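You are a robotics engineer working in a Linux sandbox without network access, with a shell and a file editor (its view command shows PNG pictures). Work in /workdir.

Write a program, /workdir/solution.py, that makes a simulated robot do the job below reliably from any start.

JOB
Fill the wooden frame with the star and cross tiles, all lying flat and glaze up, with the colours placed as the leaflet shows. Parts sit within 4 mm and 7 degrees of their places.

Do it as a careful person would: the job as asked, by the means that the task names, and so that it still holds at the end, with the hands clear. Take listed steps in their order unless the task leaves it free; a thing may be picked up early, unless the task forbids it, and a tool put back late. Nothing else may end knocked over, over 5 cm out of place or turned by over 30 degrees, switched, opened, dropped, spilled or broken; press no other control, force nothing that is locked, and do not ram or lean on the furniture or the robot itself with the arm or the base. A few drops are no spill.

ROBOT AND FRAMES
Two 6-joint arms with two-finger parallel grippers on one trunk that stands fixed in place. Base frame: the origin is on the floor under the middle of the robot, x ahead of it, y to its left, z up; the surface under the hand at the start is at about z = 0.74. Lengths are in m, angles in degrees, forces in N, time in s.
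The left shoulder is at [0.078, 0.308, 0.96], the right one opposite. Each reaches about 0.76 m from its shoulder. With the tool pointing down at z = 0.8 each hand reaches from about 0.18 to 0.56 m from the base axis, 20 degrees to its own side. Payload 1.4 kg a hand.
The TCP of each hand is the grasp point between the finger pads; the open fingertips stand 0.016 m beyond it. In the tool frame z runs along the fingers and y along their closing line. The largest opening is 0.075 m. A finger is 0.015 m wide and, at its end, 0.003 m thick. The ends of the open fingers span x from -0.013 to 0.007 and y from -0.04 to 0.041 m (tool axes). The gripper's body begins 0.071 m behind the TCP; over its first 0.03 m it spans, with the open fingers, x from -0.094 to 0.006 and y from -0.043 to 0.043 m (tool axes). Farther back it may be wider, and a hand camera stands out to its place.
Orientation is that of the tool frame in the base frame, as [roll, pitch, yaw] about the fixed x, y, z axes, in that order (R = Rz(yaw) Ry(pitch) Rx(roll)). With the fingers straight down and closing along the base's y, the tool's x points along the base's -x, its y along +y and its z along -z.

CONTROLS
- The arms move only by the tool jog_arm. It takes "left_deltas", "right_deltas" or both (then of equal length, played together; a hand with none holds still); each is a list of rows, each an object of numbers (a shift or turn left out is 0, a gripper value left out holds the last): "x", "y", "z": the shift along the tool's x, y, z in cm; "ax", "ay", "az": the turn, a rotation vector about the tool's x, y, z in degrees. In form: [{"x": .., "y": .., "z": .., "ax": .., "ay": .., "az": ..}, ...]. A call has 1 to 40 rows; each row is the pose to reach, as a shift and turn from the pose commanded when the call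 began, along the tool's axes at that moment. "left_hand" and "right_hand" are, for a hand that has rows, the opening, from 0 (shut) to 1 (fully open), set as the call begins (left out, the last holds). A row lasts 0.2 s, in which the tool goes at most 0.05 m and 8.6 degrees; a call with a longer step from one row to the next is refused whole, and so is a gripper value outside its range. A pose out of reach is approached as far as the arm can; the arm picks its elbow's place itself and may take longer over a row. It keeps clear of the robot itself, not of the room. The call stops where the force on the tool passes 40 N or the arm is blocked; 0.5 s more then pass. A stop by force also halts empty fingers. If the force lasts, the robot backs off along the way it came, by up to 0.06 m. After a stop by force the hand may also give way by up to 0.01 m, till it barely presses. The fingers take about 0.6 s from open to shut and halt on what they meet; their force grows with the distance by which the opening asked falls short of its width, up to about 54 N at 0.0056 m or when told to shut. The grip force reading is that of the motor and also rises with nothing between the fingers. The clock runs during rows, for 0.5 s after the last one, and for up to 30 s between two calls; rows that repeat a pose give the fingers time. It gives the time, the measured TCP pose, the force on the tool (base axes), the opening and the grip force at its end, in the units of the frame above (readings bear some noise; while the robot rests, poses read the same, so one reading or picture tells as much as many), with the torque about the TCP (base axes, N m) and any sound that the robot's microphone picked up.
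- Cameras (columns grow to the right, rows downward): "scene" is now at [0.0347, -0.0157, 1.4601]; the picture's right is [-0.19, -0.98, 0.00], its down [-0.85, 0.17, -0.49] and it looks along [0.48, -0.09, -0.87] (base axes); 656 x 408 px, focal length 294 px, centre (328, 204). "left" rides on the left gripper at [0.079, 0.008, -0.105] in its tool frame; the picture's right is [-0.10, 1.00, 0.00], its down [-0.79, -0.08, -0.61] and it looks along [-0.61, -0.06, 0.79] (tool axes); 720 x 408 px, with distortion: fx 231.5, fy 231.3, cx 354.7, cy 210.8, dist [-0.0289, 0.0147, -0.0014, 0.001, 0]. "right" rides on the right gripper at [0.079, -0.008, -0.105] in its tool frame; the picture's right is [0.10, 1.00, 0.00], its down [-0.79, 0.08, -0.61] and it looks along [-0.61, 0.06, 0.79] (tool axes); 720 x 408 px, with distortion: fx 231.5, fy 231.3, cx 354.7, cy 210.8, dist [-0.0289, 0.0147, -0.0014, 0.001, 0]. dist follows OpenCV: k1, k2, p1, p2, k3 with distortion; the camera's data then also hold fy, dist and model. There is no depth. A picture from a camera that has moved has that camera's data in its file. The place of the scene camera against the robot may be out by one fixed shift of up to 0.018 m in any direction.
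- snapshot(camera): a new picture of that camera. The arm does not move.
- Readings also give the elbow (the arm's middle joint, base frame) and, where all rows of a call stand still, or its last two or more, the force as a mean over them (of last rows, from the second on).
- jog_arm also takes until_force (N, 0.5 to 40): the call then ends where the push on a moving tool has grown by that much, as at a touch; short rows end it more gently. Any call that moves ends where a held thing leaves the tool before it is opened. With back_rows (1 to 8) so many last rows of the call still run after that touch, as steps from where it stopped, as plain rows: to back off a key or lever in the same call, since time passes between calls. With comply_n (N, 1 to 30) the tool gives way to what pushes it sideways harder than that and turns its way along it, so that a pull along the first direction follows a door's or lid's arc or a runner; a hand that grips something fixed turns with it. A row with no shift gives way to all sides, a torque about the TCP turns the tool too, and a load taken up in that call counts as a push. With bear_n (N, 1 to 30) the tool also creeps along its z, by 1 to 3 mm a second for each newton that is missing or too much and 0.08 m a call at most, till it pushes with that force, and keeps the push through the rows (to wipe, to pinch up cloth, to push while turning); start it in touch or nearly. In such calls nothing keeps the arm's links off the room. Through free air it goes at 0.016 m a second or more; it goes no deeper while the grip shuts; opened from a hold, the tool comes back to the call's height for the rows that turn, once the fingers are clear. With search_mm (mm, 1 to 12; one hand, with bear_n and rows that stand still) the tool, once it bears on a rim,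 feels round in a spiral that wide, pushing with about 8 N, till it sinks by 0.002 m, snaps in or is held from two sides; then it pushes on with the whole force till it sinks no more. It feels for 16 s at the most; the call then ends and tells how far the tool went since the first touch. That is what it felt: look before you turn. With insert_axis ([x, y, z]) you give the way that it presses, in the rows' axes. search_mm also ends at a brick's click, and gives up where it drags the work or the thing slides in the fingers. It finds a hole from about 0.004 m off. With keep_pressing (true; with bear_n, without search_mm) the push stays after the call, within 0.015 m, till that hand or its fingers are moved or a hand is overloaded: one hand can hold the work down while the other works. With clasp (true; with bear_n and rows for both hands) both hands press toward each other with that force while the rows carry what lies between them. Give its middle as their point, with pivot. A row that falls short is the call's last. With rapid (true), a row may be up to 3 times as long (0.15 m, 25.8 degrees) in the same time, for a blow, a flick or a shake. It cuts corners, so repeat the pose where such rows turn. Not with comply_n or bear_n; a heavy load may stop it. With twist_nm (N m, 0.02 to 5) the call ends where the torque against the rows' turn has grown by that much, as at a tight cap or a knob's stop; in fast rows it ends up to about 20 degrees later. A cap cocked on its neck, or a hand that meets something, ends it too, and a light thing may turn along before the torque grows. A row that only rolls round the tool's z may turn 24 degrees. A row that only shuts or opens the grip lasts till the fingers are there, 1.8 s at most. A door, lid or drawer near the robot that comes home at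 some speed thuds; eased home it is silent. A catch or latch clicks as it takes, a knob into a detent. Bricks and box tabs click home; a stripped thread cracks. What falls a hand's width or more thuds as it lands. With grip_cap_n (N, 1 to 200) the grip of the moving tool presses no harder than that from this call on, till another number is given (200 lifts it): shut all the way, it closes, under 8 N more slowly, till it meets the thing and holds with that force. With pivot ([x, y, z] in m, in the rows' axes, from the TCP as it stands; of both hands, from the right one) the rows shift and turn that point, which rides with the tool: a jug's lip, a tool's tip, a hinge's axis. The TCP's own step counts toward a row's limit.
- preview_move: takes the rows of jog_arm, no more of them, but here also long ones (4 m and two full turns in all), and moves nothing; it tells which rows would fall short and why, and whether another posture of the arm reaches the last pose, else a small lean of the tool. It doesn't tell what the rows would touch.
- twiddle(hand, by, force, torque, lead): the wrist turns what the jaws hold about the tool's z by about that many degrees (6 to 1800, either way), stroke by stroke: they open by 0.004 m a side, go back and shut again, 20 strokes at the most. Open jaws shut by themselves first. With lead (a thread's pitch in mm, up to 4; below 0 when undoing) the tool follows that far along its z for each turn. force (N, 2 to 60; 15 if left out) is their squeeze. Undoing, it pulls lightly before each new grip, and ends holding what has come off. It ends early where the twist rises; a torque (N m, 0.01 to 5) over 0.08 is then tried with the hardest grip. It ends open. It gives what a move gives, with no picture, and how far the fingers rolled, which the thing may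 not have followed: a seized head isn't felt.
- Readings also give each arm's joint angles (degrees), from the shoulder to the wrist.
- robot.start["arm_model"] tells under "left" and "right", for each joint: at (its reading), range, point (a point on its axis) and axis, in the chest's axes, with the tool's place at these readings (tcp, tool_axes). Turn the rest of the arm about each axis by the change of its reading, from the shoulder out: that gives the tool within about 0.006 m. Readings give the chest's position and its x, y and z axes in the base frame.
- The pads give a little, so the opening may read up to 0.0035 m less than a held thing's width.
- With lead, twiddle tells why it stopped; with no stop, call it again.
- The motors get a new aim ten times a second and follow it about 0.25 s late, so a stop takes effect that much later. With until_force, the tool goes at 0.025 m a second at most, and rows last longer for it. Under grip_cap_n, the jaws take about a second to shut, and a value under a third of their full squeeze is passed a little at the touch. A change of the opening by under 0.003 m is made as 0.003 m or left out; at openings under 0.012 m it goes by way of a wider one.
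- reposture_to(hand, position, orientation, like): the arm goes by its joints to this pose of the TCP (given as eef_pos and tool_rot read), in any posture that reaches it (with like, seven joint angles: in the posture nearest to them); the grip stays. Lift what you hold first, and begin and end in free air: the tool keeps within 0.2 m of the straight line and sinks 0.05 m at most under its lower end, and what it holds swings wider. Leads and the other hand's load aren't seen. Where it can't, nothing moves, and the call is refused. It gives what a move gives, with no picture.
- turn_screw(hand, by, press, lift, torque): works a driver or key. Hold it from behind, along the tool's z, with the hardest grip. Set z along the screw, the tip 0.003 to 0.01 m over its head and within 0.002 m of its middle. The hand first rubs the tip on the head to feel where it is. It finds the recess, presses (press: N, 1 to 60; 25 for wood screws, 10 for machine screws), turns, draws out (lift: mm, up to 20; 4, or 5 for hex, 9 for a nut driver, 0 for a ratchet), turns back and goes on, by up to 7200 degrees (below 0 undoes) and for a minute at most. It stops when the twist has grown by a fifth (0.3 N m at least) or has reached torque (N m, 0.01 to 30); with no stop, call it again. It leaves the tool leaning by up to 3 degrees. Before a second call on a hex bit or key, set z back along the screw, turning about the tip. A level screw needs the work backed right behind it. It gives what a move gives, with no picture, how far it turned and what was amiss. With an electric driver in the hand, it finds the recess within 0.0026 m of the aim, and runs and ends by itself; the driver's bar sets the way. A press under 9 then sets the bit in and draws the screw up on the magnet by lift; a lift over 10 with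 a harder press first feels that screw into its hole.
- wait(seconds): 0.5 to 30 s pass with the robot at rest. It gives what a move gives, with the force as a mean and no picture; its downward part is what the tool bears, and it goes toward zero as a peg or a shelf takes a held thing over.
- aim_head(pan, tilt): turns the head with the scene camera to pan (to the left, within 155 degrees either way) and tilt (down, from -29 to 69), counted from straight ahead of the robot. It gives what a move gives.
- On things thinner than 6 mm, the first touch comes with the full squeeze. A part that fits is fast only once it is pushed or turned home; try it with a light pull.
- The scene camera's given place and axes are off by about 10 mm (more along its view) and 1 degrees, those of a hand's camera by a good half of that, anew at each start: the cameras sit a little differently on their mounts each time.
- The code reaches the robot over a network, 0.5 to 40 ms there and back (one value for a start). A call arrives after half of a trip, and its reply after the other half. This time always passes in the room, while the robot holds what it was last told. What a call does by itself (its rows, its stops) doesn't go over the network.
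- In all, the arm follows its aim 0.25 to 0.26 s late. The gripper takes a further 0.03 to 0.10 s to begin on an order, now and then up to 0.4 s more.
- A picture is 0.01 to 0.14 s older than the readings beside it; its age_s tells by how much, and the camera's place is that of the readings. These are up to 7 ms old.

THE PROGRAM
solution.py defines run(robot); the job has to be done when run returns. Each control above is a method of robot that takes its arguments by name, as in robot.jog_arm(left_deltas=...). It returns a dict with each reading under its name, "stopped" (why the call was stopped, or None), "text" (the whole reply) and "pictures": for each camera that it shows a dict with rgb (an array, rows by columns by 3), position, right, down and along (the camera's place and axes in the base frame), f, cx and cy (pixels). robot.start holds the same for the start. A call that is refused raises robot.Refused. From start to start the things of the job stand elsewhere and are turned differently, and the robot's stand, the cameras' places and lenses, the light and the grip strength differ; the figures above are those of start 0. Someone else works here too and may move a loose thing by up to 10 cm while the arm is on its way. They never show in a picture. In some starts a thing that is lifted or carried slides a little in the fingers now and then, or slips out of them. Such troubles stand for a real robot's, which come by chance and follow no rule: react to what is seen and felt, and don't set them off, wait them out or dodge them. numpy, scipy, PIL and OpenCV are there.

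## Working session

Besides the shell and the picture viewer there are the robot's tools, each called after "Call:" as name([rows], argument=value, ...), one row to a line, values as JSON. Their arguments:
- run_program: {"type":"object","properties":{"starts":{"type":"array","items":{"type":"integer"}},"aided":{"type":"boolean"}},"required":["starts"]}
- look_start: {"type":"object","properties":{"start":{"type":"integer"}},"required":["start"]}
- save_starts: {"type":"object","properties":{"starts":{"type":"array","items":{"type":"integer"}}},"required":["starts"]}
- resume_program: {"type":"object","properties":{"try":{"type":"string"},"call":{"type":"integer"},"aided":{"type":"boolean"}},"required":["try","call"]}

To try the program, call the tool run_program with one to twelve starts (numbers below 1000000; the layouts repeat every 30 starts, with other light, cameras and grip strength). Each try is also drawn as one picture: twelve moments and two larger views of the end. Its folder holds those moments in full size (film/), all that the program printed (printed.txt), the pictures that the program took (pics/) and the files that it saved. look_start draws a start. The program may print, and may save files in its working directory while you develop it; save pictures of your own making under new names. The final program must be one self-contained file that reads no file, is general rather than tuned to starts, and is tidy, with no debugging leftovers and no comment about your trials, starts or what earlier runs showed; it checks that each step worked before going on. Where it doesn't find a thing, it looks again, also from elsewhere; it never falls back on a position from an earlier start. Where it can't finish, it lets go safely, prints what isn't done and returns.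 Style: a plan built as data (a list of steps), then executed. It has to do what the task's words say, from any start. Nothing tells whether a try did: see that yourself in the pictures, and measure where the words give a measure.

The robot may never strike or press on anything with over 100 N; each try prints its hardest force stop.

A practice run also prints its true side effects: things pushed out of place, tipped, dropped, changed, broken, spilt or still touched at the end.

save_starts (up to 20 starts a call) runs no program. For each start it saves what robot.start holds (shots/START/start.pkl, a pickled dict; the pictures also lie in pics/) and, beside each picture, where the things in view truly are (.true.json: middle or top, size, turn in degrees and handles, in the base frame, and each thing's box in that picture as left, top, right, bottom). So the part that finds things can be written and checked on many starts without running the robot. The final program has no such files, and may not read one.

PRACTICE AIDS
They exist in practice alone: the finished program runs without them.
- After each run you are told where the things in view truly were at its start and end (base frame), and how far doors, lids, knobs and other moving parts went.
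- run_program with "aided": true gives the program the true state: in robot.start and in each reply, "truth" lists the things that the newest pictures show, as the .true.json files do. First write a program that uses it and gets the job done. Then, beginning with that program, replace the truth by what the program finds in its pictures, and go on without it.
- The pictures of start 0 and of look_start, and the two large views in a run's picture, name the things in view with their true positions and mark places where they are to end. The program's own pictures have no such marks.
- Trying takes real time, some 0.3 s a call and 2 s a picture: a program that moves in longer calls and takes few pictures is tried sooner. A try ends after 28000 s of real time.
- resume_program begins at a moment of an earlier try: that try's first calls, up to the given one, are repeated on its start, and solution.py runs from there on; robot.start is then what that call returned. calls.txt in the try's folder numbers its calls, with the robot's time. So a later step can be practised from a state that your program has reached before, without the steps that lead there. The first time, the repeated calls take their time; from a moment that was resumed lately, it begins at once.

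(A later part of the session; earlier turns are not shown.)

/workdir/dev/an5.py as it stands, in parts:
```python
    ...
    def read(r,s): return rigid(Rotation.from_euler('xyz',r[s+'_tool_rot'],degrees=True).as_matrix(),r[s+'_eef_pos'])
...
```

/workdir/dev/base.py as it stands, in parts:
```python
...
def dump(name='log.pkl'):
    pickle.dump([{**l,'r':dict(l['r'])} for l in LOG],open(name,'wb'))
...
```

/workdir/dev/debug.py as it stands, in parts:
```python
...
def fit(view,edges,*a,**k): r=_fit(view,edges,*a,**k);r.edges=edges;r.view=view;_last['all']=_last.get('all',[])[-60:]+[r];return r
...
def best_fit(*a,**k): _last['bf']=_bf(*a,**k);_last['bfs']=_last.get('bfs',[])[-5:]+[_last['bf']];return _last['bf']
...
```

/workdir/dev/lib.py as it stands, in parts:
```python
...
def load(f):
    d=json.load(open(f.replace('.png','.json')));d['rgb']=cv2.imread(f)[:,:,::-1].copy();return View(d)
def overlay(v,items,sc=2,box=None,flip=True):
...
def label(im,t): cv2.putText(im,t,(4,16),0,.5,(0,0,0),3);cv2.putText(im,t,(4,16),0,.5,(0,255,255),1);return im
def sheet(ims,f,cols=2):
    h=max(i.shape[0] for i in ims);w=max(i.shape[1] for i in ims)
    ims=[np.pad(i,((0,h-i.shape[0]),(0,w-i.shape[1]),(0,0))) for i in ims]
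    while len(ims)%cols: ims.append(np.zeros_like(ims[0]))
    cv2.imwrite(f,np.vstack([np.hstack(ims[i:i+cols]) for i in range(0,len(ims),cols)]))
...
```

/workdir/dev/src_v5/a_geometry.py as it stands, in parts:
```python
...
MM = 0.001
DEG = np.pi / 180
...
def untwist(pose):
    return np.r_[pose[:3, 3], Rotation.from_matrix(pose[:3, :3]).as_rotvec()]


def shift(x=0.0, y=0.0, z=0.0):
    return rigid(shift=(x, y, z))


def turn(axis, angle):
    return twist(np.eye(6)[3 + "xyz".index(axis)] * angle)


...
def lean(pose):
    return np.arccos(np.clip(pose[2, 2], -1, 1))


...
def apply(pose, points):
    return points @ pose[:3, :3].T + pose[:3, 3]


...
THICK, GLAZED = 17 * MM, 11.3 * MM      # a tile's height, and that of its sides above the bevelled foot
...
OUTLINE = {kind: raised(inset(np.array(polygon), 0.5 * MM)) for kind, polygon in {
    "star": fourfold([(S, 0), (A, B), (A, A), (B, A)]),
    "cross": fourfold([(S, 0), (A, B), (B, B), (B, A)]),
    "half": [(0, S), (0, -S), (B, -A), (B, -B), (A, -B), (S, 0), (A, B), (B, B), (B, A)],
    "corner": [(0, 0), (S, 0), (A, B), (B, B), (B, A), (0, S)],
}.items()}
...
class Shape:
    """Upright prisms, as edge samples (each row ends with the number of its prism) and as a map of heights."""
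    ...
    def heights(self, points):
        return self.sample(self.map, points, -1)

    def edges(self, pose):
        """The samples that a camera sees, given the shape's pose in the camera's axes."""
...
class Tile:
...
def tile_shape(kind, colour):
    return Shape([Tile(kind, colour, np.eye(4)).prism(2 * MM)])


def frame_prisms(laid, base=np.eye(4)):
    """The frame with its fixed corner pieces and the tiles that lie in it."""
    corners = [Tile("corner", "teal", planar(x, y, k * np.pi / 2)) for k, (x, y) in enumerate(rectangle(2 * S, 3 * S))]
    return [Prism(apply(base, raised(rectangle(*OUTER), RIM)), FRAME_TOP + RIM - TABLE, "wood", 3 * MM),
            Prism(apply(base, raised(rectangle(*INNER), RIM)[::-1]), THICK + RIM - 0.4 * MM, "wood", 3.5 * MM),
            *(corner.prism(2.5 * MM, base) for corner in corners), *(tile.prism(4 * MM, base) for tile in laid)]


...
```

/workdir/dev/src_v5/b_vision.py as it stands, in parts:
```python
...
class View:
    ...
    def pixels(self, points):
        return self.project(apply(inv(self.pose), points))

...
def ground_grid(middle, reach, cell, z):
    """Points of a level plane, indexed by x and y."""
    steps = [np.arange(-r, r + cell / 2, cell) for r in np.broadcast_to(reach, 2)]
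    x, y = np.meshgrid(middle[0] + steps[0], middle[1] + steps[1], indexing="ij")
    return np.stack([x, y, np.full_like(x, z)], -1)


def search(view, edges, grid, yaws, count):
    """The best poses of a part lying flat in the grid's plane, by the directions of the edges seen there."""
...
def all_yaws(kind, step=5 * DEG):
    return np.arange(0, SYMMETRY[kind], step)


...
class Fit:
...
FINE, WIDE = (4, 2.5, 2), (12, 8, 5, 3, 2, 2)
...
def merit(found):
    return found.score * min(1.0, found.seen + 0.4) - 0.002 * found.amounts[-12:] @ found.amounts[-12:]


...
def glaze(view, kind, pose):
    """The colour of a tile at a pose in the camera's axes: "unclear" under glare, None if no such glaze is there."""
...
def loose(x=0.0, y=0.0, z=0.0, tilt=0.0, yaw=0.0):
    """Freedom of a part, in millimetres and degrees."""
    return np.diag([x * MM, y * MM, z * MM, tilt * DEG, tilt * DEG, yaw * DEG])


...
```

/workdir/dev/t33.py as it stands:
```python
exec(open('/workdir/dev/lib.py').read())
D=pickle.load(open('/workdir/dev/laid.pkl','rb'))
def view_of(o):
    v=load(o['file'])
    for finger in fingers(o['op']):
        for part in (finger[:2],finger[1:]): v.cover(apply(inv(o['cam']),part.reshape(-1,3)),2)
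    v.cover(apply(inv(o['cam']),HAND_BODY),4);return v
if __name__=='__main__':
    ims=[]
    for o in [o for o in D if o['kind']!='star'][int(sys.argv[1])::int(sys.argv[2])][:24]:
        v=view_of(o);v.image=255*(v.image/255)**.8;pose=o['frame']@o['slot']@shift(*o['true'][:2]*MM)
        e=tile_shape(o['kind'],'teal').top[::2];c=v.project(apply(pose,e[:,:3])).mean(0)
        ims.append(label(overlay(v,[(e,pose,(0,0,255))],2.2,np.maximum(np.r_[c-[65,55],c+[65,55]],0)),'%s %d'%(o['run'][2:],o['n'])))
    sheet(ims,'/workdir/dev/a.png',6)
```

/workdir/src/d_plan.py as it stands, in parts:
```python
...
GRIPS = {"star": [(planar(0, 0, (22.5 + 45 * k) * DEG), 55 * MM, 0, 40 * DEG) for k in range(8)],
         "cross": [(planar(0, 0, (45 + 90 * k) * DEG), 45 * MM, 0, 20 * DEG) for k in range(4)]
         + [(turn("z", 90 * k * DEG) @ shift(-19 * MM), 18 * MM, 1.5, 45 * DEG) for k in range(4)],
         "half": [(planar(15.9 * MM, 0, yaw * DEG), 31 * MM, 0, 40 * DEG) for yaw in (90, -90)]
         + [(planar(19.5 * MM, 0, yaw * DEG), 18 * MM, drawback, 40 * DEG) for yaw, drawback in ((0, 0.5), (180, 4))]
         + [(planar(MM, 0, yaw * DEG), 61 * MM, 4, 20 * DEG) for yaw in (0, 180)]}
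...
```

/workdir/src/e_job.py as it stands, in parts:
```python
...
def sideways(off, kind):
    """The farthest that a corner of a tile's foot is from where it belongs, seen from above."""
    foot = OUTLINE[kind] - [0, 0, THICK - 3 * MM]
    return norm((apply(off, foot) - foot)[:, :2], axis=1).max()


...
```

Call:
run_program(starts=[0,2,3,7,8,9], aided=true)

```text
start 0: the program ran to its end; ended at 683 s after 360 calls; force stops 0; side effects: none; picture: runs/025_start0/film.png
truly, at the start (base frame, m): tile frame middle [0.462, -0.073, 0.757], turned -75.0 degrees; blue star tile middle [0.384, 0.134, 0.754], turned -91.0 degrees; yellow star tile middle [0.47, 0.22, 0.754], turned -65.0 degrees; cross tile middle [0.565, 0.172, 0.754], turned -71.0 degrees; yellow star tile middle [0.385, 0.222, 0.754], turned -52.0 degrees; white star tile middle [0.469, 0.132, 0.754], turned -39.0 degrees; white star tile middle [0.472, 0.309, 0.754], turned -78.0 degrees; blue star tile middle [0.387, 0.31, 0.754], turned -26.0 degrees; half cross tile middle [0.396, -0.322, 0.754], turned -83.0 degrees; cross tile middle [0.562, -0.359, 0.754], turned -98.0 degrees; half cross tile middle [0.404, -0.502, 0.754], turned -96.0 degrees; half cross tile middle [0.399, -0.408, 0.754], turned -18.0 degrees; half cross tile middle [0.455, -0.497, 0.754], turned 87.0 degrees; half cross tile middle [0.461, -0.412, 0.754], turned 102.0 degrees; half cross tile middle [0.462, -0.327, 0.754], turned 177.0 degrees; right tile tray middle [0.522, -0.407, 0.747], turned -88.0 degrees
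truly, at the end (base frame, m): tile frame middle [0.36, -0.054, 0.757], turned -98.0 degrees; blue star tile middle [0.384, 0.134, 0.754], turned -91.0 degrees; yellow star tile middle [0.47, 0.22, 0.754], turned -65.0 degrees; cross tile middle [0.565, 0.172, 0.754], turned -71.0 degrees; yellow star tile middle [0.385, 0.222, 0.754], turned -52.0 degrees; white star tile middle [0.469, 0.132, 0.754], turned -39.0 degrees; white star tile middle [0.472, 0.309, 0.754], turned -78.0 degrees; blue star tile middle [0.387, 0.31, 0.754], turned -26.0 degrees; half cross tile middle [0.396, -0.322, 0.754], turned -83.0 degrees; cross tile middle [0.562, -0.359, 0.754], turned -98.0 degrees; half cross tile middle [0.404, -0.502, 0.754], turned -96.0 degrees; half cross tile middle [0.409, -0.021, 0.769], turned 72.0 degrees; half cross tile middle [0.455, -0.497, 0.754], turned 87.0 degrees; half cross tile middle [0.461, -0.412, 0.754], turned 102.0 degrees; half cross tile middle [0.462, -0.327, 0.754], turned 177.0 degrees; yellow t-shirt middle [0.351, -0.709, 0.773], its own corners (two of the hem, then the upper outer ends) [[0.287, -0.704, 0.741], [0.325, -0.714, 0.741], [0.376, -0.802, 0.741], [0.301, -0.63, 0.741]], the middle of its top edge [0.448, -0.725, 0.741], 22% lying open
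Setback in lay('half', 'teal', 2, 1, 180): the tile does not lie flat
Setback in lay('half', 'teal', 2, 1, 180): things have changed about the tile
Setback in lay('half', 'teal', 2, 1, 180): the tile is not where it was
Setback in lay('half', 'teal', 2, 1, 180): the fingers did not get down to their place
Setback in lay('half', 'teal', 2, 1, 180): things have changed about the tile
Setback in lay('half', 'teal', 2, 1, 180): things have changed about the tile
Not done: stopped at lay('half', 'teal', 2, 1, 180); tiles not laid: [('half', 'teal', 2, 1, 180), ('half', 'teal', 2, -1, 180), ('half', 'teal', 0, 3, -90), ('star', 'yellow', 1, 2, 0), ('star', 'white', 1, 0, 0), ('star', 'blue', 1, -2, 0), ('half', 'teal', 0, -3, 90), ('cross', 'teal', 0, 1, 0), ('cross', 'teal', 0, -1, 0), ('star', 'blue', -1, 2, 0), ('star', 'white', -1, 0, 0), ('star', 'yellow', -1, -2, 0), ('half', 'teal', -2, 1, 0), ('half', 'teal', -2, -1, 0)]

start 2: the program ran to its end; ended at 1739 s after 972 calls; force stops 0; side effects: none; picture: runs/025_start2/film.png
truly, at the start (base frame, m): tile frame middle [0.542, -0.117, 0.757], turned -98.0 degrees; blue star tile middle [0.463, 0.119, 0.754], turned -87.0 degrees; yellow star tile middle [0.543, 0.212, 0.754], turned -61.0 degrees; cross tile middle [0.642, 0.171, 0.754], turned -67.0 degrees; yellow star tile middle [0.458, 0.207, 0.754], turned -48.0 degrees; white star tile middle [0.548, 0.124, 0.754], turned -35.0 degrees; white star tile middle [0.538, 0.3, 0.754], turned -74.0 degrees; blue star tile middle [0.453, 0.295, 0.754], turned -22.0 degrees; half cross tile middle [0.44, -0.32, 0.754], turned -85.0 degrees; cross tile middle [0.604, -0.364, 0.754], turned -100.0 degrees; half cross tile middle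 [0.439, -0.501, 0.754], turned -98.0 degrees; half cross tile middle [0.439, -0.406, 0.754], turned -20.0 degrees; half cross tile middle [0.491, -0.497, 0.754], turned 85.0 degrees; half cross tile middle [0.501, -0.413, 0.754], turned 100.0 degrees; half cross tile middle [0.506, -0.328, 0.754], turned 175.0 degrees; yellow t-shirt middle [0.401, -0.709, 0.773], its own corners (two of the hem, then the upper outer ends) [[0.337, -0.704, 0.741], [0.375, -0.714, 0.741], [0.426, -0.802, 0.741], [0.351, -0.63, 0.741]], the middle of its top edge [0.498, -0.725, 0.741], 22% lying open
truly, at the end (base frame, m): tile frame middle [0.361, -0.067, 0.757], turned -99.0 degrees; blue star tile middle [0.288, -0.491, 0.749], turned 145.0 degrees; yellow star tile middle [0.543, 0.212, 0.754], turned -61.0 degrees; cross tile middle [0.352, -0.1, 0.766], turned -98.0 degrees; yellow star tile middle [0.402, -0.008, 0.766], turned -56.0 degrees; white star tile middle [0.548, 0.124, 0.754], turned -35.0 degrees; white star tile middle [0.392, -0.074, 0.766], turned -98.0 degrees; blue star tile middle [0.381, -0.136, 0.766], turned -100.0 degrees; half cross tile middle [0.348, -0.146, 0.766], turned -10.0 degrees; cross tile middle [0.364, -0.033, 0.766], turned -16.0 degrees; half cross tile middle [0.403, -0.108, 0.766], turned 81.0 degrees; half cross tile middle [0.412, -0.044, 0.766], turned 80.0 degrees; half cross tile middle [0.491, -0.497, 0.754], turned 85.0 degrees; half cross tile middle [0.501, -0.413, 0.754], turned 100.0 degrees; half cross tile middle [0.373, 0.013, 0.766], turned 172.0 degrees; yellow t-shirt middle [0.401, -0.709, 0.773], its own corners (two of the hem, then the upper outer ends) [[0.337, -0.704, 0.741], [0.375, -0.714, 0.741], [0.426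, -0.802, 0.741], [0.351, -0.63, 0.741]], the middle of its top edge [0.498, -0.725, 0.741], 22% lying open
Setback in pull_frame(): the frame is not in the hand
Setback in lay('star', 'white', 1, 0, 0): things have changed about the tile
Setback in lay('star', 'white', 1, 0, 0): the tile does not lie flat
Setback in lay('star', 'blue', -1, 2, 0): the tile does not lie flat
Setback in lay('star', 'blue', -1, 2, 0): the tile does not go into its slot
Setback in lay('star', 'blue', -1, 2, 0): the tile does not go into its slot
Setback in lay('star', 'blue', -1, 2, 0): the tile does not go into its slot
Setback in lay('star', 'blue', -1, 2, 0): the tile does not go into its slot
Setback in lay('star', 'blue', -1, 2, 0): the tile does not go into its slot
Not done: stopped at lay('star', 'blue', -1, 2, 0); tiles not laid: [('star', 'blue', -1, 2, 0), ('star', 'white', -1, 0, 0), ('star', 'yellow', -1, -2, 0), ('half', 'teal', -2, 1, 0), ('half', 'teal', -2, -1, 0)]

start 3: the program ran to its end; ended at 2149 s after 1281 calls; force stops 0; side effects: none; picture: runs/025_start3/film.png
truly, at the start (base frame, m): tile frame middle [0.498, 0.039, 0.757], turned -103.0 degrees; blue star tile middle [0.405, 0.242, 0.754], turned -90.0 degrees; yellow star tile middle [0.49, 0.33, 0.754], turned -64.0 degrees; cross tile middle [0.586, 0.283, 0.754], turned -70.0 degrees; yellow star tile middle [0.405, 0.33, 0.754], turned -51.0 degrees; white star tile middle [0.49, 0.242, 0.754], turned -38.0 degrees; white star tile middle [0.49, 0.418, 0.754], turned -77.0 degrees; blue star tile middle [0.405, 0.418, 0.754], turned -25.0 degrees; half cross tile middle [0.389, -0.202, 0.754], turned -84.0 degrees; cross tile middle [0.553, -0.243, 0.754], turned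 -99.0 degrees; half cross tile middle [0.391, -0.382, 0.754], turned -97.0 degrees; half cross tile middle [0.39, -0.288, 0.754], turned -19.0 degrees; half cross tile middle [0.442, -0.378, 0.754], turned 86.0 degrees; half cross tile middle [0.451, -0.294, 0.754], turned 101.0 degrees; half cross tile middle [0.455, -0.209, 0.754], turned 176.0 degrees; right tile tray middle [0.512, -0.29, 0.747], turned -89.0 degrees
truly, at the end (base frame, m): tile frame middle [0.355, 0.005, 0.757], turned -97.0 degrees; blue star tile middle [0.38, -0.063, 0.766], turned -143.0 degrees; yellow star tile middle [0.315, -0.054, 0.766], turned -143.0 degrees; cross tile middle [0.352, -0.027, 0.766], turned -98.0 degrees; yellow star tile middle [0.396, 0.065, 0.766], turned -97.0 degrees; white star tile middle [0.388, 0.002, 0.766], turned -51.0 degrees; white star tile middle [0.326, 0.009, 0.766], turned -141.0 degrees; blue star tile middle [0.331, 0.073, 0.766], turned -52.0 degrees; half cross tile middle [0.345, -0.073, 0.766], turned -8.0 degrees; cross tile middle [0.36, 0.037, 0.766], turned -6.0 degrees; half cross tile middle [0.4, -0.031, 0.766], turned 83.0 degrees; half cross tile middle [0.408, 0.032, 0.766], turned 83.0 degrees; half cross tile middle [0.296, -0.016, 0.781], turned -94.0 degrees; half cross tile middle [0.312, 0.043, 0.766], turned -97.0 degrees; half cross tile middle [0.367, 0.085, 0.766], turned 173.0 degrees; yellow t-shirt middle [0.351, -0.609, 0.773], its own corners (two of the hem, then the upper outer ends) [[0.287, -0.604, 0.741], [0.325, -0.614, 0.741], [0.376, -0.702, 0.741], [0.301, -0.53, 0.741]], the middle of its top edge [0.448, -0.625, 0.741], 22% lying open
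Setback in lay('half', 'teal', 0, 3, -90): the tile does not lie flat
Setback in lay('star', 'yellow', 1, 2, 0): the tile does not lie flat
Setback in lay('star', 'white', 1, 0, 0): the tile does not lie flat
Setback in lay('star', 'blue', 1, -2, 0): the tile does not lie flat
Setback in lay('half', 'teal', 0, -3, 90): the tile does not lie flat
Setback in lay('half', 'teal', 0, -3, 90): things have changed about the tile
Setback in lay('star', 'blue', -1, 2, 0): the tile does not lie flat
Setback in lay('star', 'white', -1, 0, 0): the tile does not go into its slot
Setback in lay('star', 'white', -1, 0, 0): the tile does not go into its slot
Setback in lay('star', 'white', -1, 0, 0): the tile does not go into its slot
Setback in lay('star', 'white', -1, 0, 0): the tile does not go into its slot
Setback in lay('star', 'white', -1, 0, 0): the tile does not go into its slot
Setback in lay('half', 'teal', -2, 1, 0): the tile does not lie flat
Setback in lay('half', 'teal', -2, -1, 0): the tile does not lie flat
Setback in lay('half', 'teal', -2, -1, 0): things have changed about the tile
Setback in inspect(): a tile does not lie flat

start 7: the program ran to its end; ended at 1596 s after 968 calls; force stops 0; side effects: none; picture: runs/025_start7/film.png
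truly, at the start (base frame, m): tile frame middle [0.58, -0.155, 0.757], turned -76.0 degrees; blue star tile middle [0.479, 0.096, 0.754], turned -93.0 degrees; yellow star tile middle [0.568, 0.18, 0.754], turned -67.0 degrees; cross tile middle [0.662, 0.129, 0.754], turned -73.0 degrees; yellow star tile middle [0.483, 0.184, 0.754], turned -54.0 degrees; white star tile middle [0.564, 0.092, 0.754], turned -41.0 degrees; white star tile middle [0.572, 0.268, 0.754], turned -80.0 degrees; blue star tile middle [0.487, 0.273, 0.754], turned -28.0 degrees; half cross tile middle [0.492, -0.369, 0.754], turned -90.0 degrees; cross tile middle [0.652, -0.426, 0.754], turned -105.0 degrees; half cross tile middle [0.477, -0.549, 0.754], turned -103.0 degrees; half cross tile middle [0.485, -0.455, 0.754], turned -25.0 degrees; half cross tile middle [0.528, -0.549, 0.754], turned 80.0 degrees; half cross tile middle [0.546, -0.466, 0.754], turned 95.0 degrees; right tile tray middle [0.606, -0.469, 0.747], turned -95.0 degrees; left tile tray middle [0.616, 0.178, 0.747], turned -93.0 degrees
truly, at the end (base frame, m): tile frame middle [0.335, -0.069, 0.757], turned -99.0 degrees; blue star tile middle [0.315, 0.0, 0.766], turned -9.0 degrees; yellow star tile middle [0.296, -0.129, 0.766], turned -144.0 degrees; cross tile middle [0.332, -0.101, 0.766], turned -99.0 degrees; yellow star tile middle [0.377, -0.01, 0.766], turned -54.0 degrees; white star tile middle [0.305, -0.065, 0.766], turned -53.0 degrees; white star tile middle [0.368, -0.074, 0.766], turned -99.0 degrees; blue star tile middle [0.358, -0.137, 0.766], turned -54.0 degrees; half cross tile middle [0.381, -0.108, 0.771], turned 84.0 degrees; cross tile middle [0.341, -0.038, 0.766], turned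 -99.0 degrees; half cross tile middle [0.324, -0.149, 0.766], turned -9.0 degrees; half cross tile middle [0.388, -0.045, 0.766], turned 81.0 degrees; half cross tile middle [0.285, -0.094, 0.766], turned -99.0 degrees; half cross tile middle [0.293, -0.03, 0.766], turned -97.0 degrees; half cross tile middle [0.348, 0.011, 0.766], turned 171.0 degrees; yellow t-shirt middle [0.451, -0.759, 0.773], its own corners (two of the hem, then the upper outer ends) [[0.387, -0.754, 0.741], [0.425, -0.764, 0.741], [0.476, -0.852, 0.741], [0.401, -0.68, 0.741]], the middle of its top edge [0.548, -0.775, 0.741], 22% lying open
Setback in pull_frame(): the frame is not in the hand
Setback in lay('star', 'blue', 1, -2, 0): the place cannot be looked at
Setback in lay('cross', 'teal', 0, 1, 0): the tile does not lie flat
Setback in lay('cross', 'teal', 0, -1, 0): the tile is not in the hand
Setback in lay('star', 'blue', -1, 2, 0): the tile does not lie flat
Setback in lay('star', 'blue', -1, 2, 0): the fingers did not get down to their place
Setback in lay('star', 'yellow', -1, -2, 0): the tile does not lie flat
Setback in lay('half', 'teal', -2, -1, 0): the fingers did not get down to their place

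start 8: the program ran to its end; ended at 1519 s after 872 calls; force stops 0; side effects: none; picture: runs/025_start8/film.png
truly, at the start (base frame, m): tile frame middle [0.521, 0.055, 0.757], turned -82.0 degrees; blue star tile middle [0.46, 0.331, 0.754], turned -95.0 degrees; yellow star tile middle [0.553, 0.411, 0.754], turned -69.0 degrees; cross tile middle [0.644, 0.356, 0.754], turned -75.0 degrees; yellow star tile middle [0.468, 0.419, 0.754], turned -56.0 degrees; white star tile middle [0.545, 0.323, 0.754], turned -43.0 degrees; white star tile middle [0.561, 0.499, 0.754], turned -82.0 degrees; blue star tile middle [0.476, 0.507, 0.754], turned -30.0 degrees; half cross tile middle [0.445, -0.173, 0.754], turned -85.0 degrees; cross tile middle [0.609, -0.216, 0.754], turned -100.0 degrees; half cross tile middle [0.446, -0.353, 0.754], turned -98.0 degrees; half cross tile middle [0.445, -0.259, 0.754], turned -20.0 degrees; half cross tile middle [0.497, -0.349, 0.754], turned 85.0 degrees; half cross tile middle [0.507, -0.265, 0.754], turned 100.0 degrees; half cross tile middle [0.511, -0.18, 0.754], turned 175.0 degrees; yellow t-shirt middle [0.402, -0.559, 0.773], its own corners (two of the hem, then the upper outer ends) [[0.337, -0.554, 0.741], [0.375, -0.563, 0.741], [0.426, -0.652, 0.741], [0.352, -0.48, 0.741]], the middle of its top edge [0.498, -0.575, 0.741], 22% lying open
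truly, at the end (base frame, m): tile frame middle [0.354, 0.017, 0.757], turned -97.0 degrees; blue star tile middle [0.378, -0.051, 0.766], turned -142.0 degrees; yellow star tile middle [0.314, -0.043, 0.766], turned 173.0 degrees; cross tile middle [0.351, -0.015, 0.766], turned 171.0 degrees; yellow star tile middle [0.394, 0.077, 0.766], turned -8.0 degrees; white star tile middle [0.386, 0.012, 0.766], turned -142.0 degrees; white star tile middle [0.323, 0.021, 0.766], turned -141.0 degrees; blue star tile middle [0.331, 0.085, 0.766], turned -8.0 degrees; half cross tile middle [0.344, -0.063, 0.766], turned -7.0 degrees; cross tile middle [0.358, 0.049, 0.766], turned -6.0 degrees; half cross tile middle [0.398, -0.021, 0.766], turned 83.0 degrees; half cross tile middle [0.406, 0.042, 0.766], turned 83.0 degrees; half cross tile middle [0.31, 0.054, 0.766], turned -97.0 degrees; half cross tile middle [0.303, -0.009, 0.766], turned -97.0 degrees; half cross tile middle [0.364, 0.097, 0.766], turned 173.0 degrees; yellow t-shirt middle [0.402, -0.559, 0.773], its own corners (two of the hem, then the upper outer ends) [[0.337, -0.554, 0.741], [0.375, -0.563, 0.741], [0.426, -0.652, 0.741], [0.352, -0.48, 0.741]], the middle of its top edge [0.498, -0.575, 0.741], 22% lying open
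Setback in pull_frame(): the frame is not in the hand
Setback in lay('half', 'teal', 2, 1, 180): the tile is not where it was
Setback in lay('star', 'yellow', 1, 2, 0): the tile does not lie flat
Setback in lay('cross', 'teal', 0, -1, 0): things have changed about the tile
Setback in lay('cross', 'teal', 0, -1, 0): things have changed about the tile
Setback in lay('cross', 'teal', 0, -1, 0): the tile does not lie flat
Setback in lay('star', 'blue', -1, 2, 0): the tile does not lie flat
Setback in lay('star', 'yellow', -1, -2, 0): things have changed about the tile
Setback in lay('star', 'yellow', -1, -2, 0): the tile does not lie flat

start 9: the program ran to its end; ended at 1933 s after 1190 calls; force stops 0; side effects: none; picture: runs/025_start9/film.png
truly, at the start (base frame, m): tile frame middle [0.463, -0.094, 0.757], turned -78.0 degrees; blue star tile middle [0.407, 0.126, 0.754], turned -82.0 degrees; yellow star tile middle [0.478, 0.225, 0.754], turned -56.0 degrees; cross tile middle [0.58, 0.193, 0.754], turned -62.0 degrees; yellow star tile middle [0.394, 0.213, 0.754], turned -43.0 degrees; white star tile middle [0.491, 0.138, 0.754], turned -30.0 degrees; white star tile middle [0.465, 0.313, 0.754], turned -69.0 degrees; blue star tile middle [0.381, 0.3, 0.754], turned -17.0 degrees; half cross tile middle [0.384, -0.296, 0.754], turned -86.0 degrees; cross tile middle [0.547, -0.342, 0.754], turned -101.0 degrees; half cross tile middle [0.381, -0.476, 0.754], turned -99.0 degrees; half cross tile middle [0.382, -0.382, 0.754], turned -21.0 degrees; half cross tile middle [0.432, -0.473, 0.754], turned 84.0 degrees; half cross tile middle [0.444, -0.389, 0.754], turned 99.0 degrees; half cross tile middle [0.45, -0.305, 0.754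], turned 174.0 degrees; left tile tray middle [0.526, 0.232, 0.747], turned -82.0 degrees
truly, at the end (base frame, m): tile frame middle [0.358, -0.072, 0.757], turned -98.0 degrees; blue star tile middle [0.381, -0.14, 0.766], turned 127.0 degrees; yellow star tile middle [0.252, -0.512, 0.749], turned 92.0 degrees; cross tile middle [0.354, -0.105, 0.766], turned 83.0 degrees; yellow star tile middle [0.399, -0.012, 0.766], turned -53.0 degrees; white star tile middle [0.326, -0.067, 0.766], turned -53.0 degrees; white star tile middle [0.389, -0.076, 0.766], turned -98.0 degrees; blue star tile middle [0.334, -0.004, 0.766], turned -53.0 degrees; half cross tile middle [0.341, -0.157, 0.771], turned -46.0 degrees; cross tile middle [0.362, -0.04, 0.766], turned -97.0 degrees; half cross tile middle [0.41, -0.047, 0.766], turned 83.0 degrees; half cross tile middle [0.402, -0.109, 0.766], turned 82.0 degrees; half cross tile middle [0.432, -0.473, 0.754], turned 84.0 degrees; half cross tile middle [0.444, -0.389, 0.754], turned 99.0 degrees; half cross tile middle [0.368, 0.008, 0.766], turned 172.0 degrees; yellow t-shirt middle [0.351, -0.709, 0.773], its own corners (two of the hem, then the upper outer ends) [[0.287, -0.704, 0.741], [0.325, -0.714, 0.741], [0.376, -0.802, 0.741], [0.301, -0.63, 0.741]], the middle of its top edge [0.448, -0.725, 0.741], 22% lying open
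Setback in lay('half', 'teal', 2, -1, 180): the tile does not go down in its slot
Setback in lay('star', 'blue', 1, -2, 0): things have changed about the tile
Setback in lay('star', 'blue', 1, -2, 0): the place cannot be looked at
Setback in lay('star', 'blue', 1, -2, 0): the place cannot be looked at
Setback in lay('cross', 'teal', 0, -1, 0): the tile does not lie flat
Setback in lay('cross', 'teal', 0, -1, 0): things have changed about the tile
Setback in lay('cross', 'teal', 0, -1, 0): the fingers did not get down to their place
Setback in lay('cross', 'teal', 0, -1, 0): the fingers did not get down to their place
Setback in lay('cross', 'teal', 0, -1, 0): the arm was stopped on its way
Setback in lay('star', 'yellow', -1, -2, 0): the tile does not lie flat
Setback in lay('star', 'yellow', -1, -2, 0): the tile does not go into its slot
Setback in lay('star', 'yellow', -1, -2, 0): the tile does not go into its slot
Setback in lay('star', 'yellow', -1, -2, 0): the tile does not go into its slot
Setback in lay('star', 'yellow', -1, -2, 0): the tile does not go into its slot
Setback in lay('star', 'yellow', -1, -2, 0): the tile does not go into its slot
Not done: stopped at lay('star', 'yellow', -1, -2, 0); tiles not laid: [('star', 'yellow', -1, -2, 0), ('half', 'teal', -2, 1, 0), ('half', 'teal', -2, -1, 0)]
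```

```bash
cd /workdir; python3 dev/mk_laid.py; for s in 0 2 3 7 8 9; do echo "== $s"; grep -E "INJECT|CHECK|PRESS" runs/025_start$s/notes.txt | sed 's/  */ /g; s/\[ /[/g' | awk '/INJECT/{printf "\n%s %s%s,%s:", $1,$3,$4,$5;inj=1;next} /PRESS/{printf " P";next} /CHECK/{n=NF; t=$NF+0; if(inj||$3=="False"||t>3) printf " %s[z%s t%s]@%s", substr($3,1,1),$(NF-1),t,$1; if($3=="True") inj=0}'; echo; done
```

```text
619 Counter({('half', np.False_): 183, ('star', np.False_): 140, ('half', np.True_): 95, ('star', np.True_): 92, ('cross', np.False_): 64, ('cross', np.True_): 45})
== 0

84 half(64,32: F[z2.5 t90]@102 F[z2.5 t90]@170 F[z2.5 t90]@238 F[z2.5 t90]@329 F[z2.5 t90]@349
== 2

124 half(64,32: T[z4.5 t25]@138
314 star(32,0: P F[z11.5 t24]@346 P F[z11.5 t23]@366 T[z-0.5 t0]@401
484 cross(0,32: T[z-0.5 t0]@498
540 cross(0,-32: T[z-0.5 t0]@556
569 star(-32,64: P F[z16.5 t0]@597
== 3

139 half(0,96: P F[z4.5 t22]@167 T[z-0.5 t0]@232
243 star(32,64: P F[z11.5 t26]@273 T[z-0.5 t0]@300
309 star(32,0: P F[z9.5 t21]@336 T[z-0.5 t0]@363
374 star(32,-64: P F[z9.5 t20]@404 T[z-0.5 t0]@435
446 half(0,-96: P F[z4.5 t22]@476 T[z4.5 t22]@492
511 cross(0,32: T[z-0.5 t0]@525
540 cross(0,-32: T[z-0.5 t0]@554
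565 star(-32,64: P F[z8.5 t19]@592 T[z-0.5 t0]@619
1088 half(-64,32: P F[z16.5 t0]@1116 T[z-0.5 t0]@1149
1162 half(-64,-32: P F[z14.5 t46]@1190 T[z14.5 t46]@1208 P F[z4.5 t21]@1233 T[z14.5 t48]@1280
== 7

155 half(64,-32: T[z4.5 t22]@171
184 half(0,96: T[z4.5 t24]@200
303 star(32,-64: T[z-0.5 t0]@366
431 cross(0,32: P F[z12.5 t30]@459 T[z-0.5 t0]@502
607 star(-32,64: P F[z10.5 t21]@635 P F[z10.5 t21]@687 T[z-0.5 t0]@718
752 star(-32,-64: P F[z9.5 t20]@780 T[z-0.5 t0]@817
933 half(-64,-32: P T[z-0.5 t0]@959
== 8

253 star(32,64: F[z10.5 t23]@271 T[z-0.5 t0]@330
368 star(32,-64: P T[z-0.5 t0]@393 P
451 cross(0,32: P T[z-0.5 t0]@477 F[z-0.5 t0]@526
539 cross(0,-32: P F[z7.5 t24]@567 P T[z-0.5 t0]@592
603 star(-32,64: F[z11.5 t27]@621 T[z-0.5 t0]@664
677 star(-32,0: T[z-0.5 t0]@691
714 star(-32,-64: P F[z11.5 t26]@742 P F[z9.5 t20]@764 T[z-0.5 t0]@785
798 half(-64,32: P T[z-0.5 t0]@828
== 9

282 star(32,0: P T[z-0.5 t0]@308
327 star(32,-64: P F[z10.5 t23]@369 T[z-0.5 t0]@410
421 half(0,-96: T[z4.5 t43]@435
452 cross(0,32: T[z-0.5 t0]@468
481 cross(0,-32: F[z11.5 t41]@499 F[z11.5 t41]@549 F[z11.5 t40]@594 F[z11.5 t40]@639 F[z11.5 t40]@661 T[z-0.5 t0]@698
787 star(-32,-64: P F[z12.5 t26]@817
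```

```bash
cd /workdir; cat > dev/t34.py <<'E'
exec(open('/workdir/dev/t33.py').read().split("if __name__")[0])
def hidden(shape,points,eye):
    sight=eye-points
    rays=points[:,None]+(sight/np.maximum(sight[:,2:],MM))[:,None]*np.arange(1,36)[:,None]*MM
    return (shape.heights(rays)>=rays[...,2]).any(1)
def hanging(kind):
    out=[shift(z=THICK)]
    for a in np.arange(8)*45*DEG:
        r=turn('z',a);low=apply(inv(r),OUTLINE[kind])[:,0].max()-2*MM
        for t in (20,40)[:1+(kind!='star')]:
            p=r@shift(low,0,-THICK);out.append(shift(*(-2*MM*r[:3,0]))@p@turn('y',t*DEG)@inv(p))
    return out
def judge(o):
    v=view_of(o);others=Shape(frame_prisms([Tile(k,c,p) for i,(k,c,p) in enumerate(o['laid']) if i!=o['k']]));eye=inv(o['frame'])[:3,3]
    def tryit(pose,freedom,tries):
        there=o['frame']@pose;e=tile_shape(o['kind'],o['colour']).edges(there)
        e=e[(e[:,2]>-MM)|~hidden(others,apply(pose,e[:,:3]),eye)]
        f=best_fit(v,e,there,freedom,tries,.85)
        return f,inv(o['frame'])@f.pose
    flat=tryit(o['slot'],loose(1.5,1.5,.7,.5,2),6)
    hs=[tryit(o['slot']@h,loose(3,3,2,5,5),0) for h in hanging(o['kind'])]
    hs=sorted(hs,key=lambda h:-merit(h[0]))
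    hs=[tryit(h[1],loose(1.5,1.5,1.5,3,3),2) for h in hs[:4]]
    top=lambda p:apply(p,OUTLINE[o['kind']])[:,2].max()
    hs=[h for h in hs if top(h[1])>7*MM and (lean(h[1])>10*DEG or top(h[1])>13*MM)]
    h=max(hs,key=lambda h:merit(h[0]),default=None)
    sight=eye-o['slot'][:3,3]
    return dict(flat=merit(flat[0]),hang=merit(h[0]) if h else 0,pose=h and h[1],fpose=flat[1],angle=np.degrees(np.arccos(sight[2]/norm(sight))),glaze=glaze(v,o['kind'],flat[0].pose))
if __name__=='__main__':
    t=time.time();R=[judge(o) for o in D];print(time.time()-t);pickle.dump(R,open('/workdir/dev/judge.pkl','wb'))
    for kind in GRIPS:
        for bad in (0,1):
            r=np.array([(x['flat'],x['hang']-x['flat']) for o,x in zip(D,R) if o['kind']==kind and (o['true'][3]>3 or o['true'][2]>3)==bad])
            print(kind,'bad' if bad else 'ok ',len(r),'flat',np.percentile(r[:,0],[0,3,10,50,90,97,100]),'hang-flat',np.percentile(r[:,1],[0,3,10,50,90,97,100]))
E
python3 dev/t34.py
```

```text
211.38488721847534
star ok  134 flat [0.42 0.5  0.54 0.81 0.9  0.91 0.93] hang-flat [-0.91 -0.91 -0.89 -0.64 -0.13  0.04  0.14]
star bad 98 flat [0.19 0.21 0.22 0.29 0.34 0.36 0.4 ] hang-flat [0.05 0.1  0.22 0.41 0.54 0.61 0.64]
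cross ok  64 flat [0.09 0.11 0.38 0.54 0.66 0.71 0.76] hang-flat [-0.75 -0.7  -0.65 -0.12  0.14  0.23  0.28]
cross bad 45 flat [0.14 0.14 0.17 0.21 0.35 0.36 0.4 ] hang-flat [0.09 0.12 0.15 0.27 0.47 0.51 0.57]
half ok  177 flat [0.44 0.47 0.53 0.68 0.79 0.82 0.83] hang-flat [-0.83 -0.78 -0.67 -0.02  0.14  0.21  0.25]
half bad 101 flat [0.14 0.16 0.22 0.37 0.5  0.59 0.75] hang-flat [-0.01  0.05  0.09  0.28  0.42  0.46  0.49]
```

```bash
cd /workdir; cat > dev/t35.py <<'E'
exec(open('/workdir/dev/t33.py').read().split("if __name__")[0])
R=pickle.load(open('/workdir/dev/judge.pkl','rb'))
import matplotlib
E
python3 -c "import matplotlib" 2>&1 | tail -1; cat > dev/t35.py <<'E'
exec(open('/workdir/dev/t33.py').read().split("if __name__")[0])
R=pickle.load(open('/workdir/dev/judge.pkl','rb'))
ims=[]
for kind in GRIPS:
    im=np.full((500,500,3),255,np.uint8)
    for g in np.arange(0,1,.1): cv2.line(im,(int(g*500),0),(int(g*500),500),(220,)*3);cv2.line(im,(0,int(g*500)),(500,int(g*500)),(220,)*3)
    cv2.line(im,(0,500),(500,0),(150,)*3)
    for o,x in zip(D,R):
        if o['kind']!=kind: continue
        far=norm(o['true'][:2])>25;bad=o['true'][3]>3 or o['true'][2]>3
        cv2.circle(im,(int(x['flat']*500),int(498-x['hang']*500)),4,(255,0,0) if far else (0,0,255) if bad else (0,160,0),-1 if x['angle']>33 else 1)
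    ims.append(label(im,kind))
sheet(ims,'/workdir/dev/a.png',3)
for o,x in zip(D,R):
    bad=o['true'][3]>3
    if o['kind']=='half' and bad and x['flat']>.48: print(o['run'],o['n'],o['true'],'flat %.2f hang %.2f ang %.0f'%(x['flat'],x['hang'],x['angle']),untwist(inv(o['slot'])@x['fpose'])[:3]*1e3)
E
rm -f dev/a.png; python3 dev/t35.py
```

```text
ModuleNotFoundError: No module named 'matplotlib'
025_start2 134 [-4.61 -4.63  4.5  25.  ] flat 0.50 hang 0.77 ang 25 [-4.88 -4.87  0.65]
025_start3 472 [-3.57  2.79  4.5  22.  ] flat 0.51 hang 0.59 ang 45 [-2.51 -2.41  1.12]
025_start3 488 [-3.57  2.79  4.5  22.  ] flat 0.51 hang 0.77 ang 45 [-4.62 -0.96  0.25]
025_start3 492 [-3.57  2.79  4.5  22.  ] flat 0.53 hang 0.52 ang 46 [-0.72 -2.12  0.85]
025_start3 1212 [-2.33  0.92  4.5  21.  ] flat 0.59 hang 0.79 ang 49 [-4.66 -3.6   1.65]
025_start3 1216 [-2.33  0.92  4.5  21.  ] flat 0.60 hang 0.75 ang 25 [ 0.89 -2.14  0.24]
025_start3 1229 [-1.34  1.05  4.5  21.  ] flat 0.63 hang 0.64 ang 46 [-1.98 -4.33  1.11]
025_start7 171 [-3.55  1.2   4.5  22.  ] flat 0.53 hang 0.74 ang 46 [-5.04 -0.43  1.47]
025_start7 963 [-3.23 -0.78  4.5  22.  ] flat 0.50 hang 0.70 ang 52 [-4.92  2.66  1.71]
025_start7 967 [-3.23 -0.78  4.5  22.  ] flat 0.75 hang 0.80 ang 38 [-4.3  -2.52  0.95]
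```

View /workdir/dev/a.png

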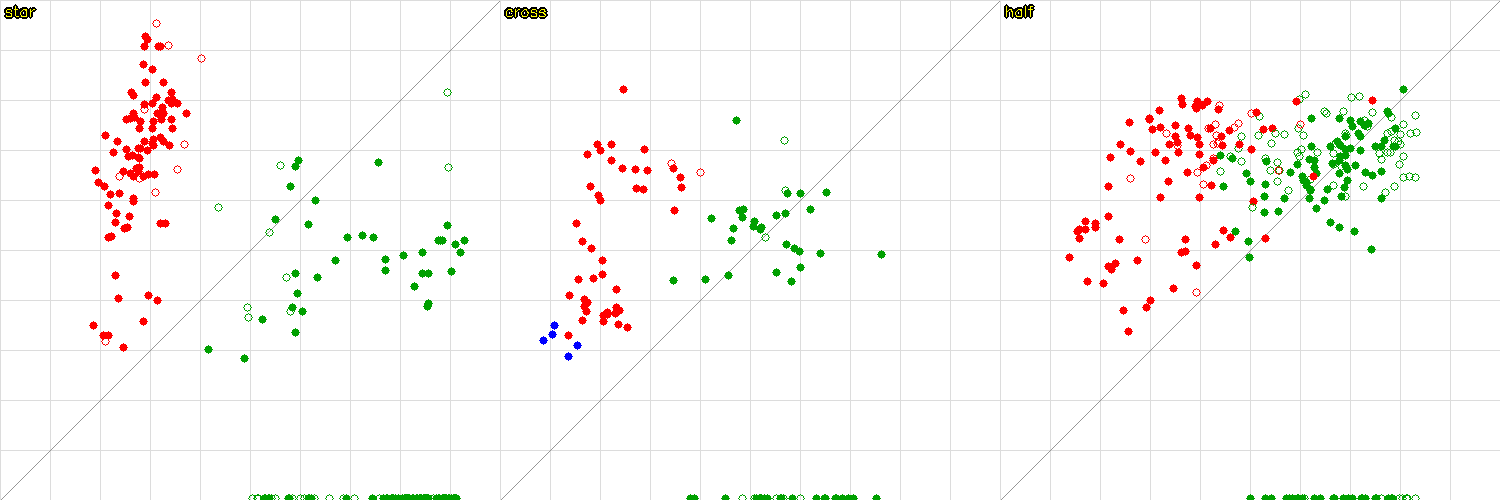

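```bash
cd /workdir; cat > dev/t36.py <<'E'
exec(open('/workdir/dev/t34.py').read().split("def hanging")[0])
exec(os.environ.get('PATCH',''))
XS=eval(os.environ.get('XS','(-1,1,2.5)'));W=eval(os.environ.get('W','(2.5,2)'));FR=eval(os.environ.get('FR','(.3,.3,.2,.2,.8)'))
def judge(o):
    v=view_of(o);others=Shape(frame_prisms([Tile(k,c,p) for i,(k,c,p) in enumerate(o['laid']) if i!=o['k']]));eye=inv(o['frame'])[:3,3]
    there=o['frame']@o['slot'];e=tile_shape(o['kind'],o['colour']).edges(there)
    e=e[(e[:,2]>-MM)|~hidden(others,apply(o['slot'],e[:,:3]),eye)]
    fs=[fit(v,e,there@shift(x*MM,y*MM),loose(*FR),W) for x in (XS if o['kind']=='half' else (-2,0,2)) for y in (-2,0,2)]
    f=max(fs,key=merit);sight=eye-o['slot'][:3,3]
    return dict(flat=merit(f),fpose=inv(o['frame'])@f.pose,angle=np.degrees(np.arccos(sight[2]/norm(sight))),glaze=glaze(v,o['kind'],f.pose))
t=time.time();D=[o for o in D if norm(o['true'][:2])<25 and o['kind'] in os.environ.get('K','star cross half')];R=[judge(o) for o in D];print(time.time()-t);pickle.dump((D,R),open('/workdir/dev/judge2.pkl','wb'))
for kind in GRIPS:
    for bad in (0,1):
        sel=[(o,x) for o,x in zip(D,R) if o['kind']==kind and (o['true'][3]>3 or o['true'][2]>3)==bad]
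        if not sel: continue
        r=np.array([(x['flat'],norm(apply(inv(o['slot'])@x['fpose'],np.array([15.9*MM*(kind=='half'),0,0]))[:2]*1e3-[15.9*(kind=='half'),0]-o['true'][:2])) for o,x in sel])
        print(kind,'bad' if bad else 'ok ',len(r),'flat',np.percentile(r[:,0],[0,3,10,50,90,97,100]),'' if bad else np.percentile(r[:,1],[50,90,100]),'' if bad else sum(x['glaze'] is None for o,x in sel))
E
python3 dev/t36.py
```

```text
34.26375365257263
star ok  134 flat [0.38 0.46 0.52 0.77 0.88 0.89 0.91] [0.69 1.44 2.55] 1
star bad 98 flat [0.17 0.18 0.2  0.26 0.32 0.34 0.38]  
cross ok  59 flat [0.3  0.31 0.41 0.54 0.69 0.72 0.75] [1.5  5.15 8.17] 1
cross bad 45 flat [0.13 0.13 0.14 0.18 0.28 0.33 0.34]  
half ok  177 flat [0.44 0.5  0.54 0.68 0.79 0.81 0.82] [1.25 2.7  5.1 ] 22
half bad 101 flat [0.07 0.1  0.13 0.25 0.43 0.48 0.58]  
```

```bash
cd /workdir; cat > dev/t37.py <<'E'
exec(open('/workdir/dev/t34.py').read().split("def hanging")[0])
from itertools import groupby
MID={'half':np.array([15.9*MM,0,-8.5*MM])}
groups=[list(g) for k,g in groupby(D,lambda o:(o['run'],o['k'],tuple(o['true'].round(0))))]
groups=[g[-3:] if len(g)<5 else g[1:4] for g in groups if len(g)>=3 and (g[0]['true'][3]>3 or g[0]['true'][2]>3) and g[0]['true'][3]<60 and g[0]['kind'] in os.environ.get('K','star cross half')]
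TIP=[np.eye(4)]+[turn('z',a*DEG)@turn('y',t*DEG)@turn('z',-a*DEG) for t,step in ((22,60),(42,45)) for a in range(0,360,step)]
def one(v,others,kind,colour,pose,freedom,widths):
    there=inv(v.pose)@pose;e=tile_shape(kind,colour).edges(there)
    e=e[~hidden(others,apply(pose,e[:,:3])+[0,0,2*MM],v.pose[:3,3])]
    if len(e)<20: return Fit(there,np.zeros(6),np.eye(6),0,0)
    return fit(v,e,there,freedom,widths)
def locate(views,others,kind,colour,middle):
    cands=[]
    for v in views:
        grid=ground_grid(middle,.06,1.5*MM,8*MM)
        seeds=[p@t for p in search(v,tile_shape(kind,colour).top,grid,all_yaws(kind),NS) for t in TIP]
        fs=sorted((one(v,others,kind,colour,p,loose(4,4,4,8,8),WIDE) for p in seeds),key=lambda f:-merit(f))
        keep=[]
        for f in fs:
            if len(keep)<NK and all(sideways(inv(g.pose)@f.pose,kind)>2*MM for g in keep): keep.append(f)
        cands+=[(v,v.pose@f.pose) for f in keep]
    res=[]
    for v0,pose in cands:
        i=views.index(v0);freedom=loose(5,5,8,8,5)
        for j in range(2*len(views)):
            v=views[(i+j)%len(views)];f=one(v,others,kind,colour,pose,freedom,WIDE[2:] if j in(1,2) else FINE)
            pose=v.pose@f.pose
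            freedom=np.linalg.cholesky(INF**2*freedom@f.spread@freedom.T+loose(*REG)**2)
        sc=[merit(one(v,others,kind,colour,pose,loose(.6,.6,.6,.5,.5),FINE[1:])) for v in views]
        res.append((np.mean(sc),pose,sc))
    return sorted(res,key=lambda r:-r[0])
NS=int(os.environ.get('NS',3));NK=int(os.environ.get('NK',4));INF=float(os.environ.get('INF',1));REG=eval(os.environ.get('REG','(.7,.7,.7,.5,.5)'))
if __name__=='__main__':
  t0=time.time();out=[]
  for g in groups:
    o=g[0];views=[]
    for x in g: v=view_of(x);v.pose=inv(x['frame']);views.append(v)
    others=Shape(frame_prisms([Tile(k,c,p) for i,(k,c,p) in enumerate(o['laid']) if i!=o['k']]))
    res=locate(views,others,o['kind'],o['colour'],o['slot'][:2,3]);sc,pose,scs=res[0]
    mid=MID.get(o['kind'],np.array([0,0,-8.5*MM]))
    err=lambda pose:np.r_[(apply(inv(o['slot'])@pose,mid)-mid)*1e3-o['true'][:3]-[0,0,.5],lean(pose)/DEG-o['true'][3]]
    e=err(pose);good=[r[0] for r in res if norm(err(r[1])[:3])<4 and abs(err(r[1])[3])<7]
    out.append((o,views,pose,e))
    print(o['run'][4:],o['n'],o['kind'],'t%.0f'%o['true'][3],'err',e.round(0),'sc',np.round(scs,2),'' if norm(e[:3])<4 and abs(e[3])<7 else 'WRONG; right one %s'%np.round(good[:1],2))
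  print((time.time()-t0)/len(groups))
  ims=[]
  for o,views,pose,e in [x for x in out if norm(x[3][:3])>4 or abs(x[3][3])>7][:8]:
    for v in views:
        there=inv(v.pose)@pose;ed=tile_shape(o['kind'],o['colour']).edges(there);c=v.pixels(o['slot'][:3,3][None])[0];v.image=255*(v.image/255)**.8
        ims.append(label(overlay(v,[(ed,there,(0,0,255))],2,np.maximum(np.r_[c-[70,60],c+[70,60]],0)),'%s %d'%(o['run'][4:],o['n'])))
  if ims: sheet(ims,'/workdir/dev/a.png',6)
E
rm -f dev/a.png; python3 dev/t37.py
```

```text
start23 301 half t20 err [-1. -0.  3. -2.] sc [0.72 0.74 0.71] 
start2 134 half t25 err [-1. -1. -2.  2.] sc [0.77 0.72 0.63] 
start2 326 star t24 err [ 0. -0. -0. -2.] sc [0.83 0.9  0.92] Traceback (most recent call last):
  File "/workdir/dev/t37.py", line 39, in <module>
    res=locate(views,others,o['kind'],o['colour'],o['slot'][:2,3]);sc,pose,scs=res[0]
  File "/workdir/dev/t37.py", line 26, in locate
    v=views[(i+j)%len(views)];f=one(v,others,kind,colour,pose,freedom,WIDE[2:] if j in(1,2) else FINE)
                                ~~~^^^^^^^^^^^^^^^^^^^^^^^^^^^^^^^^^^^^^^^^^^^^^^^^^^^^^^^^^^^^^^^^^^^
  File "/workdir/dev/t37.py", line 9, in one
    e=e[~hidden(others,apply(pose,e[:,:3])+[0,0,2*MM],v.pose[:3,3])]
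         ~~~~~~^^^^^^^^^^^^^^^^^^^^^^^^^^^^^^^^^^^^^^^^^^^^^^^^^^^^
  File "<string>", line 5, in hidden
  File "<string>", line 184, in heights
  File "<string>", line 181, in sample
ValueError: cannot reshape array of size 0 into shape (0,newaxis,2)
```

View /workdir/dev/a.png

```text
The path /workdir/dev/a.png does not exist. Please provide a valid path.
```

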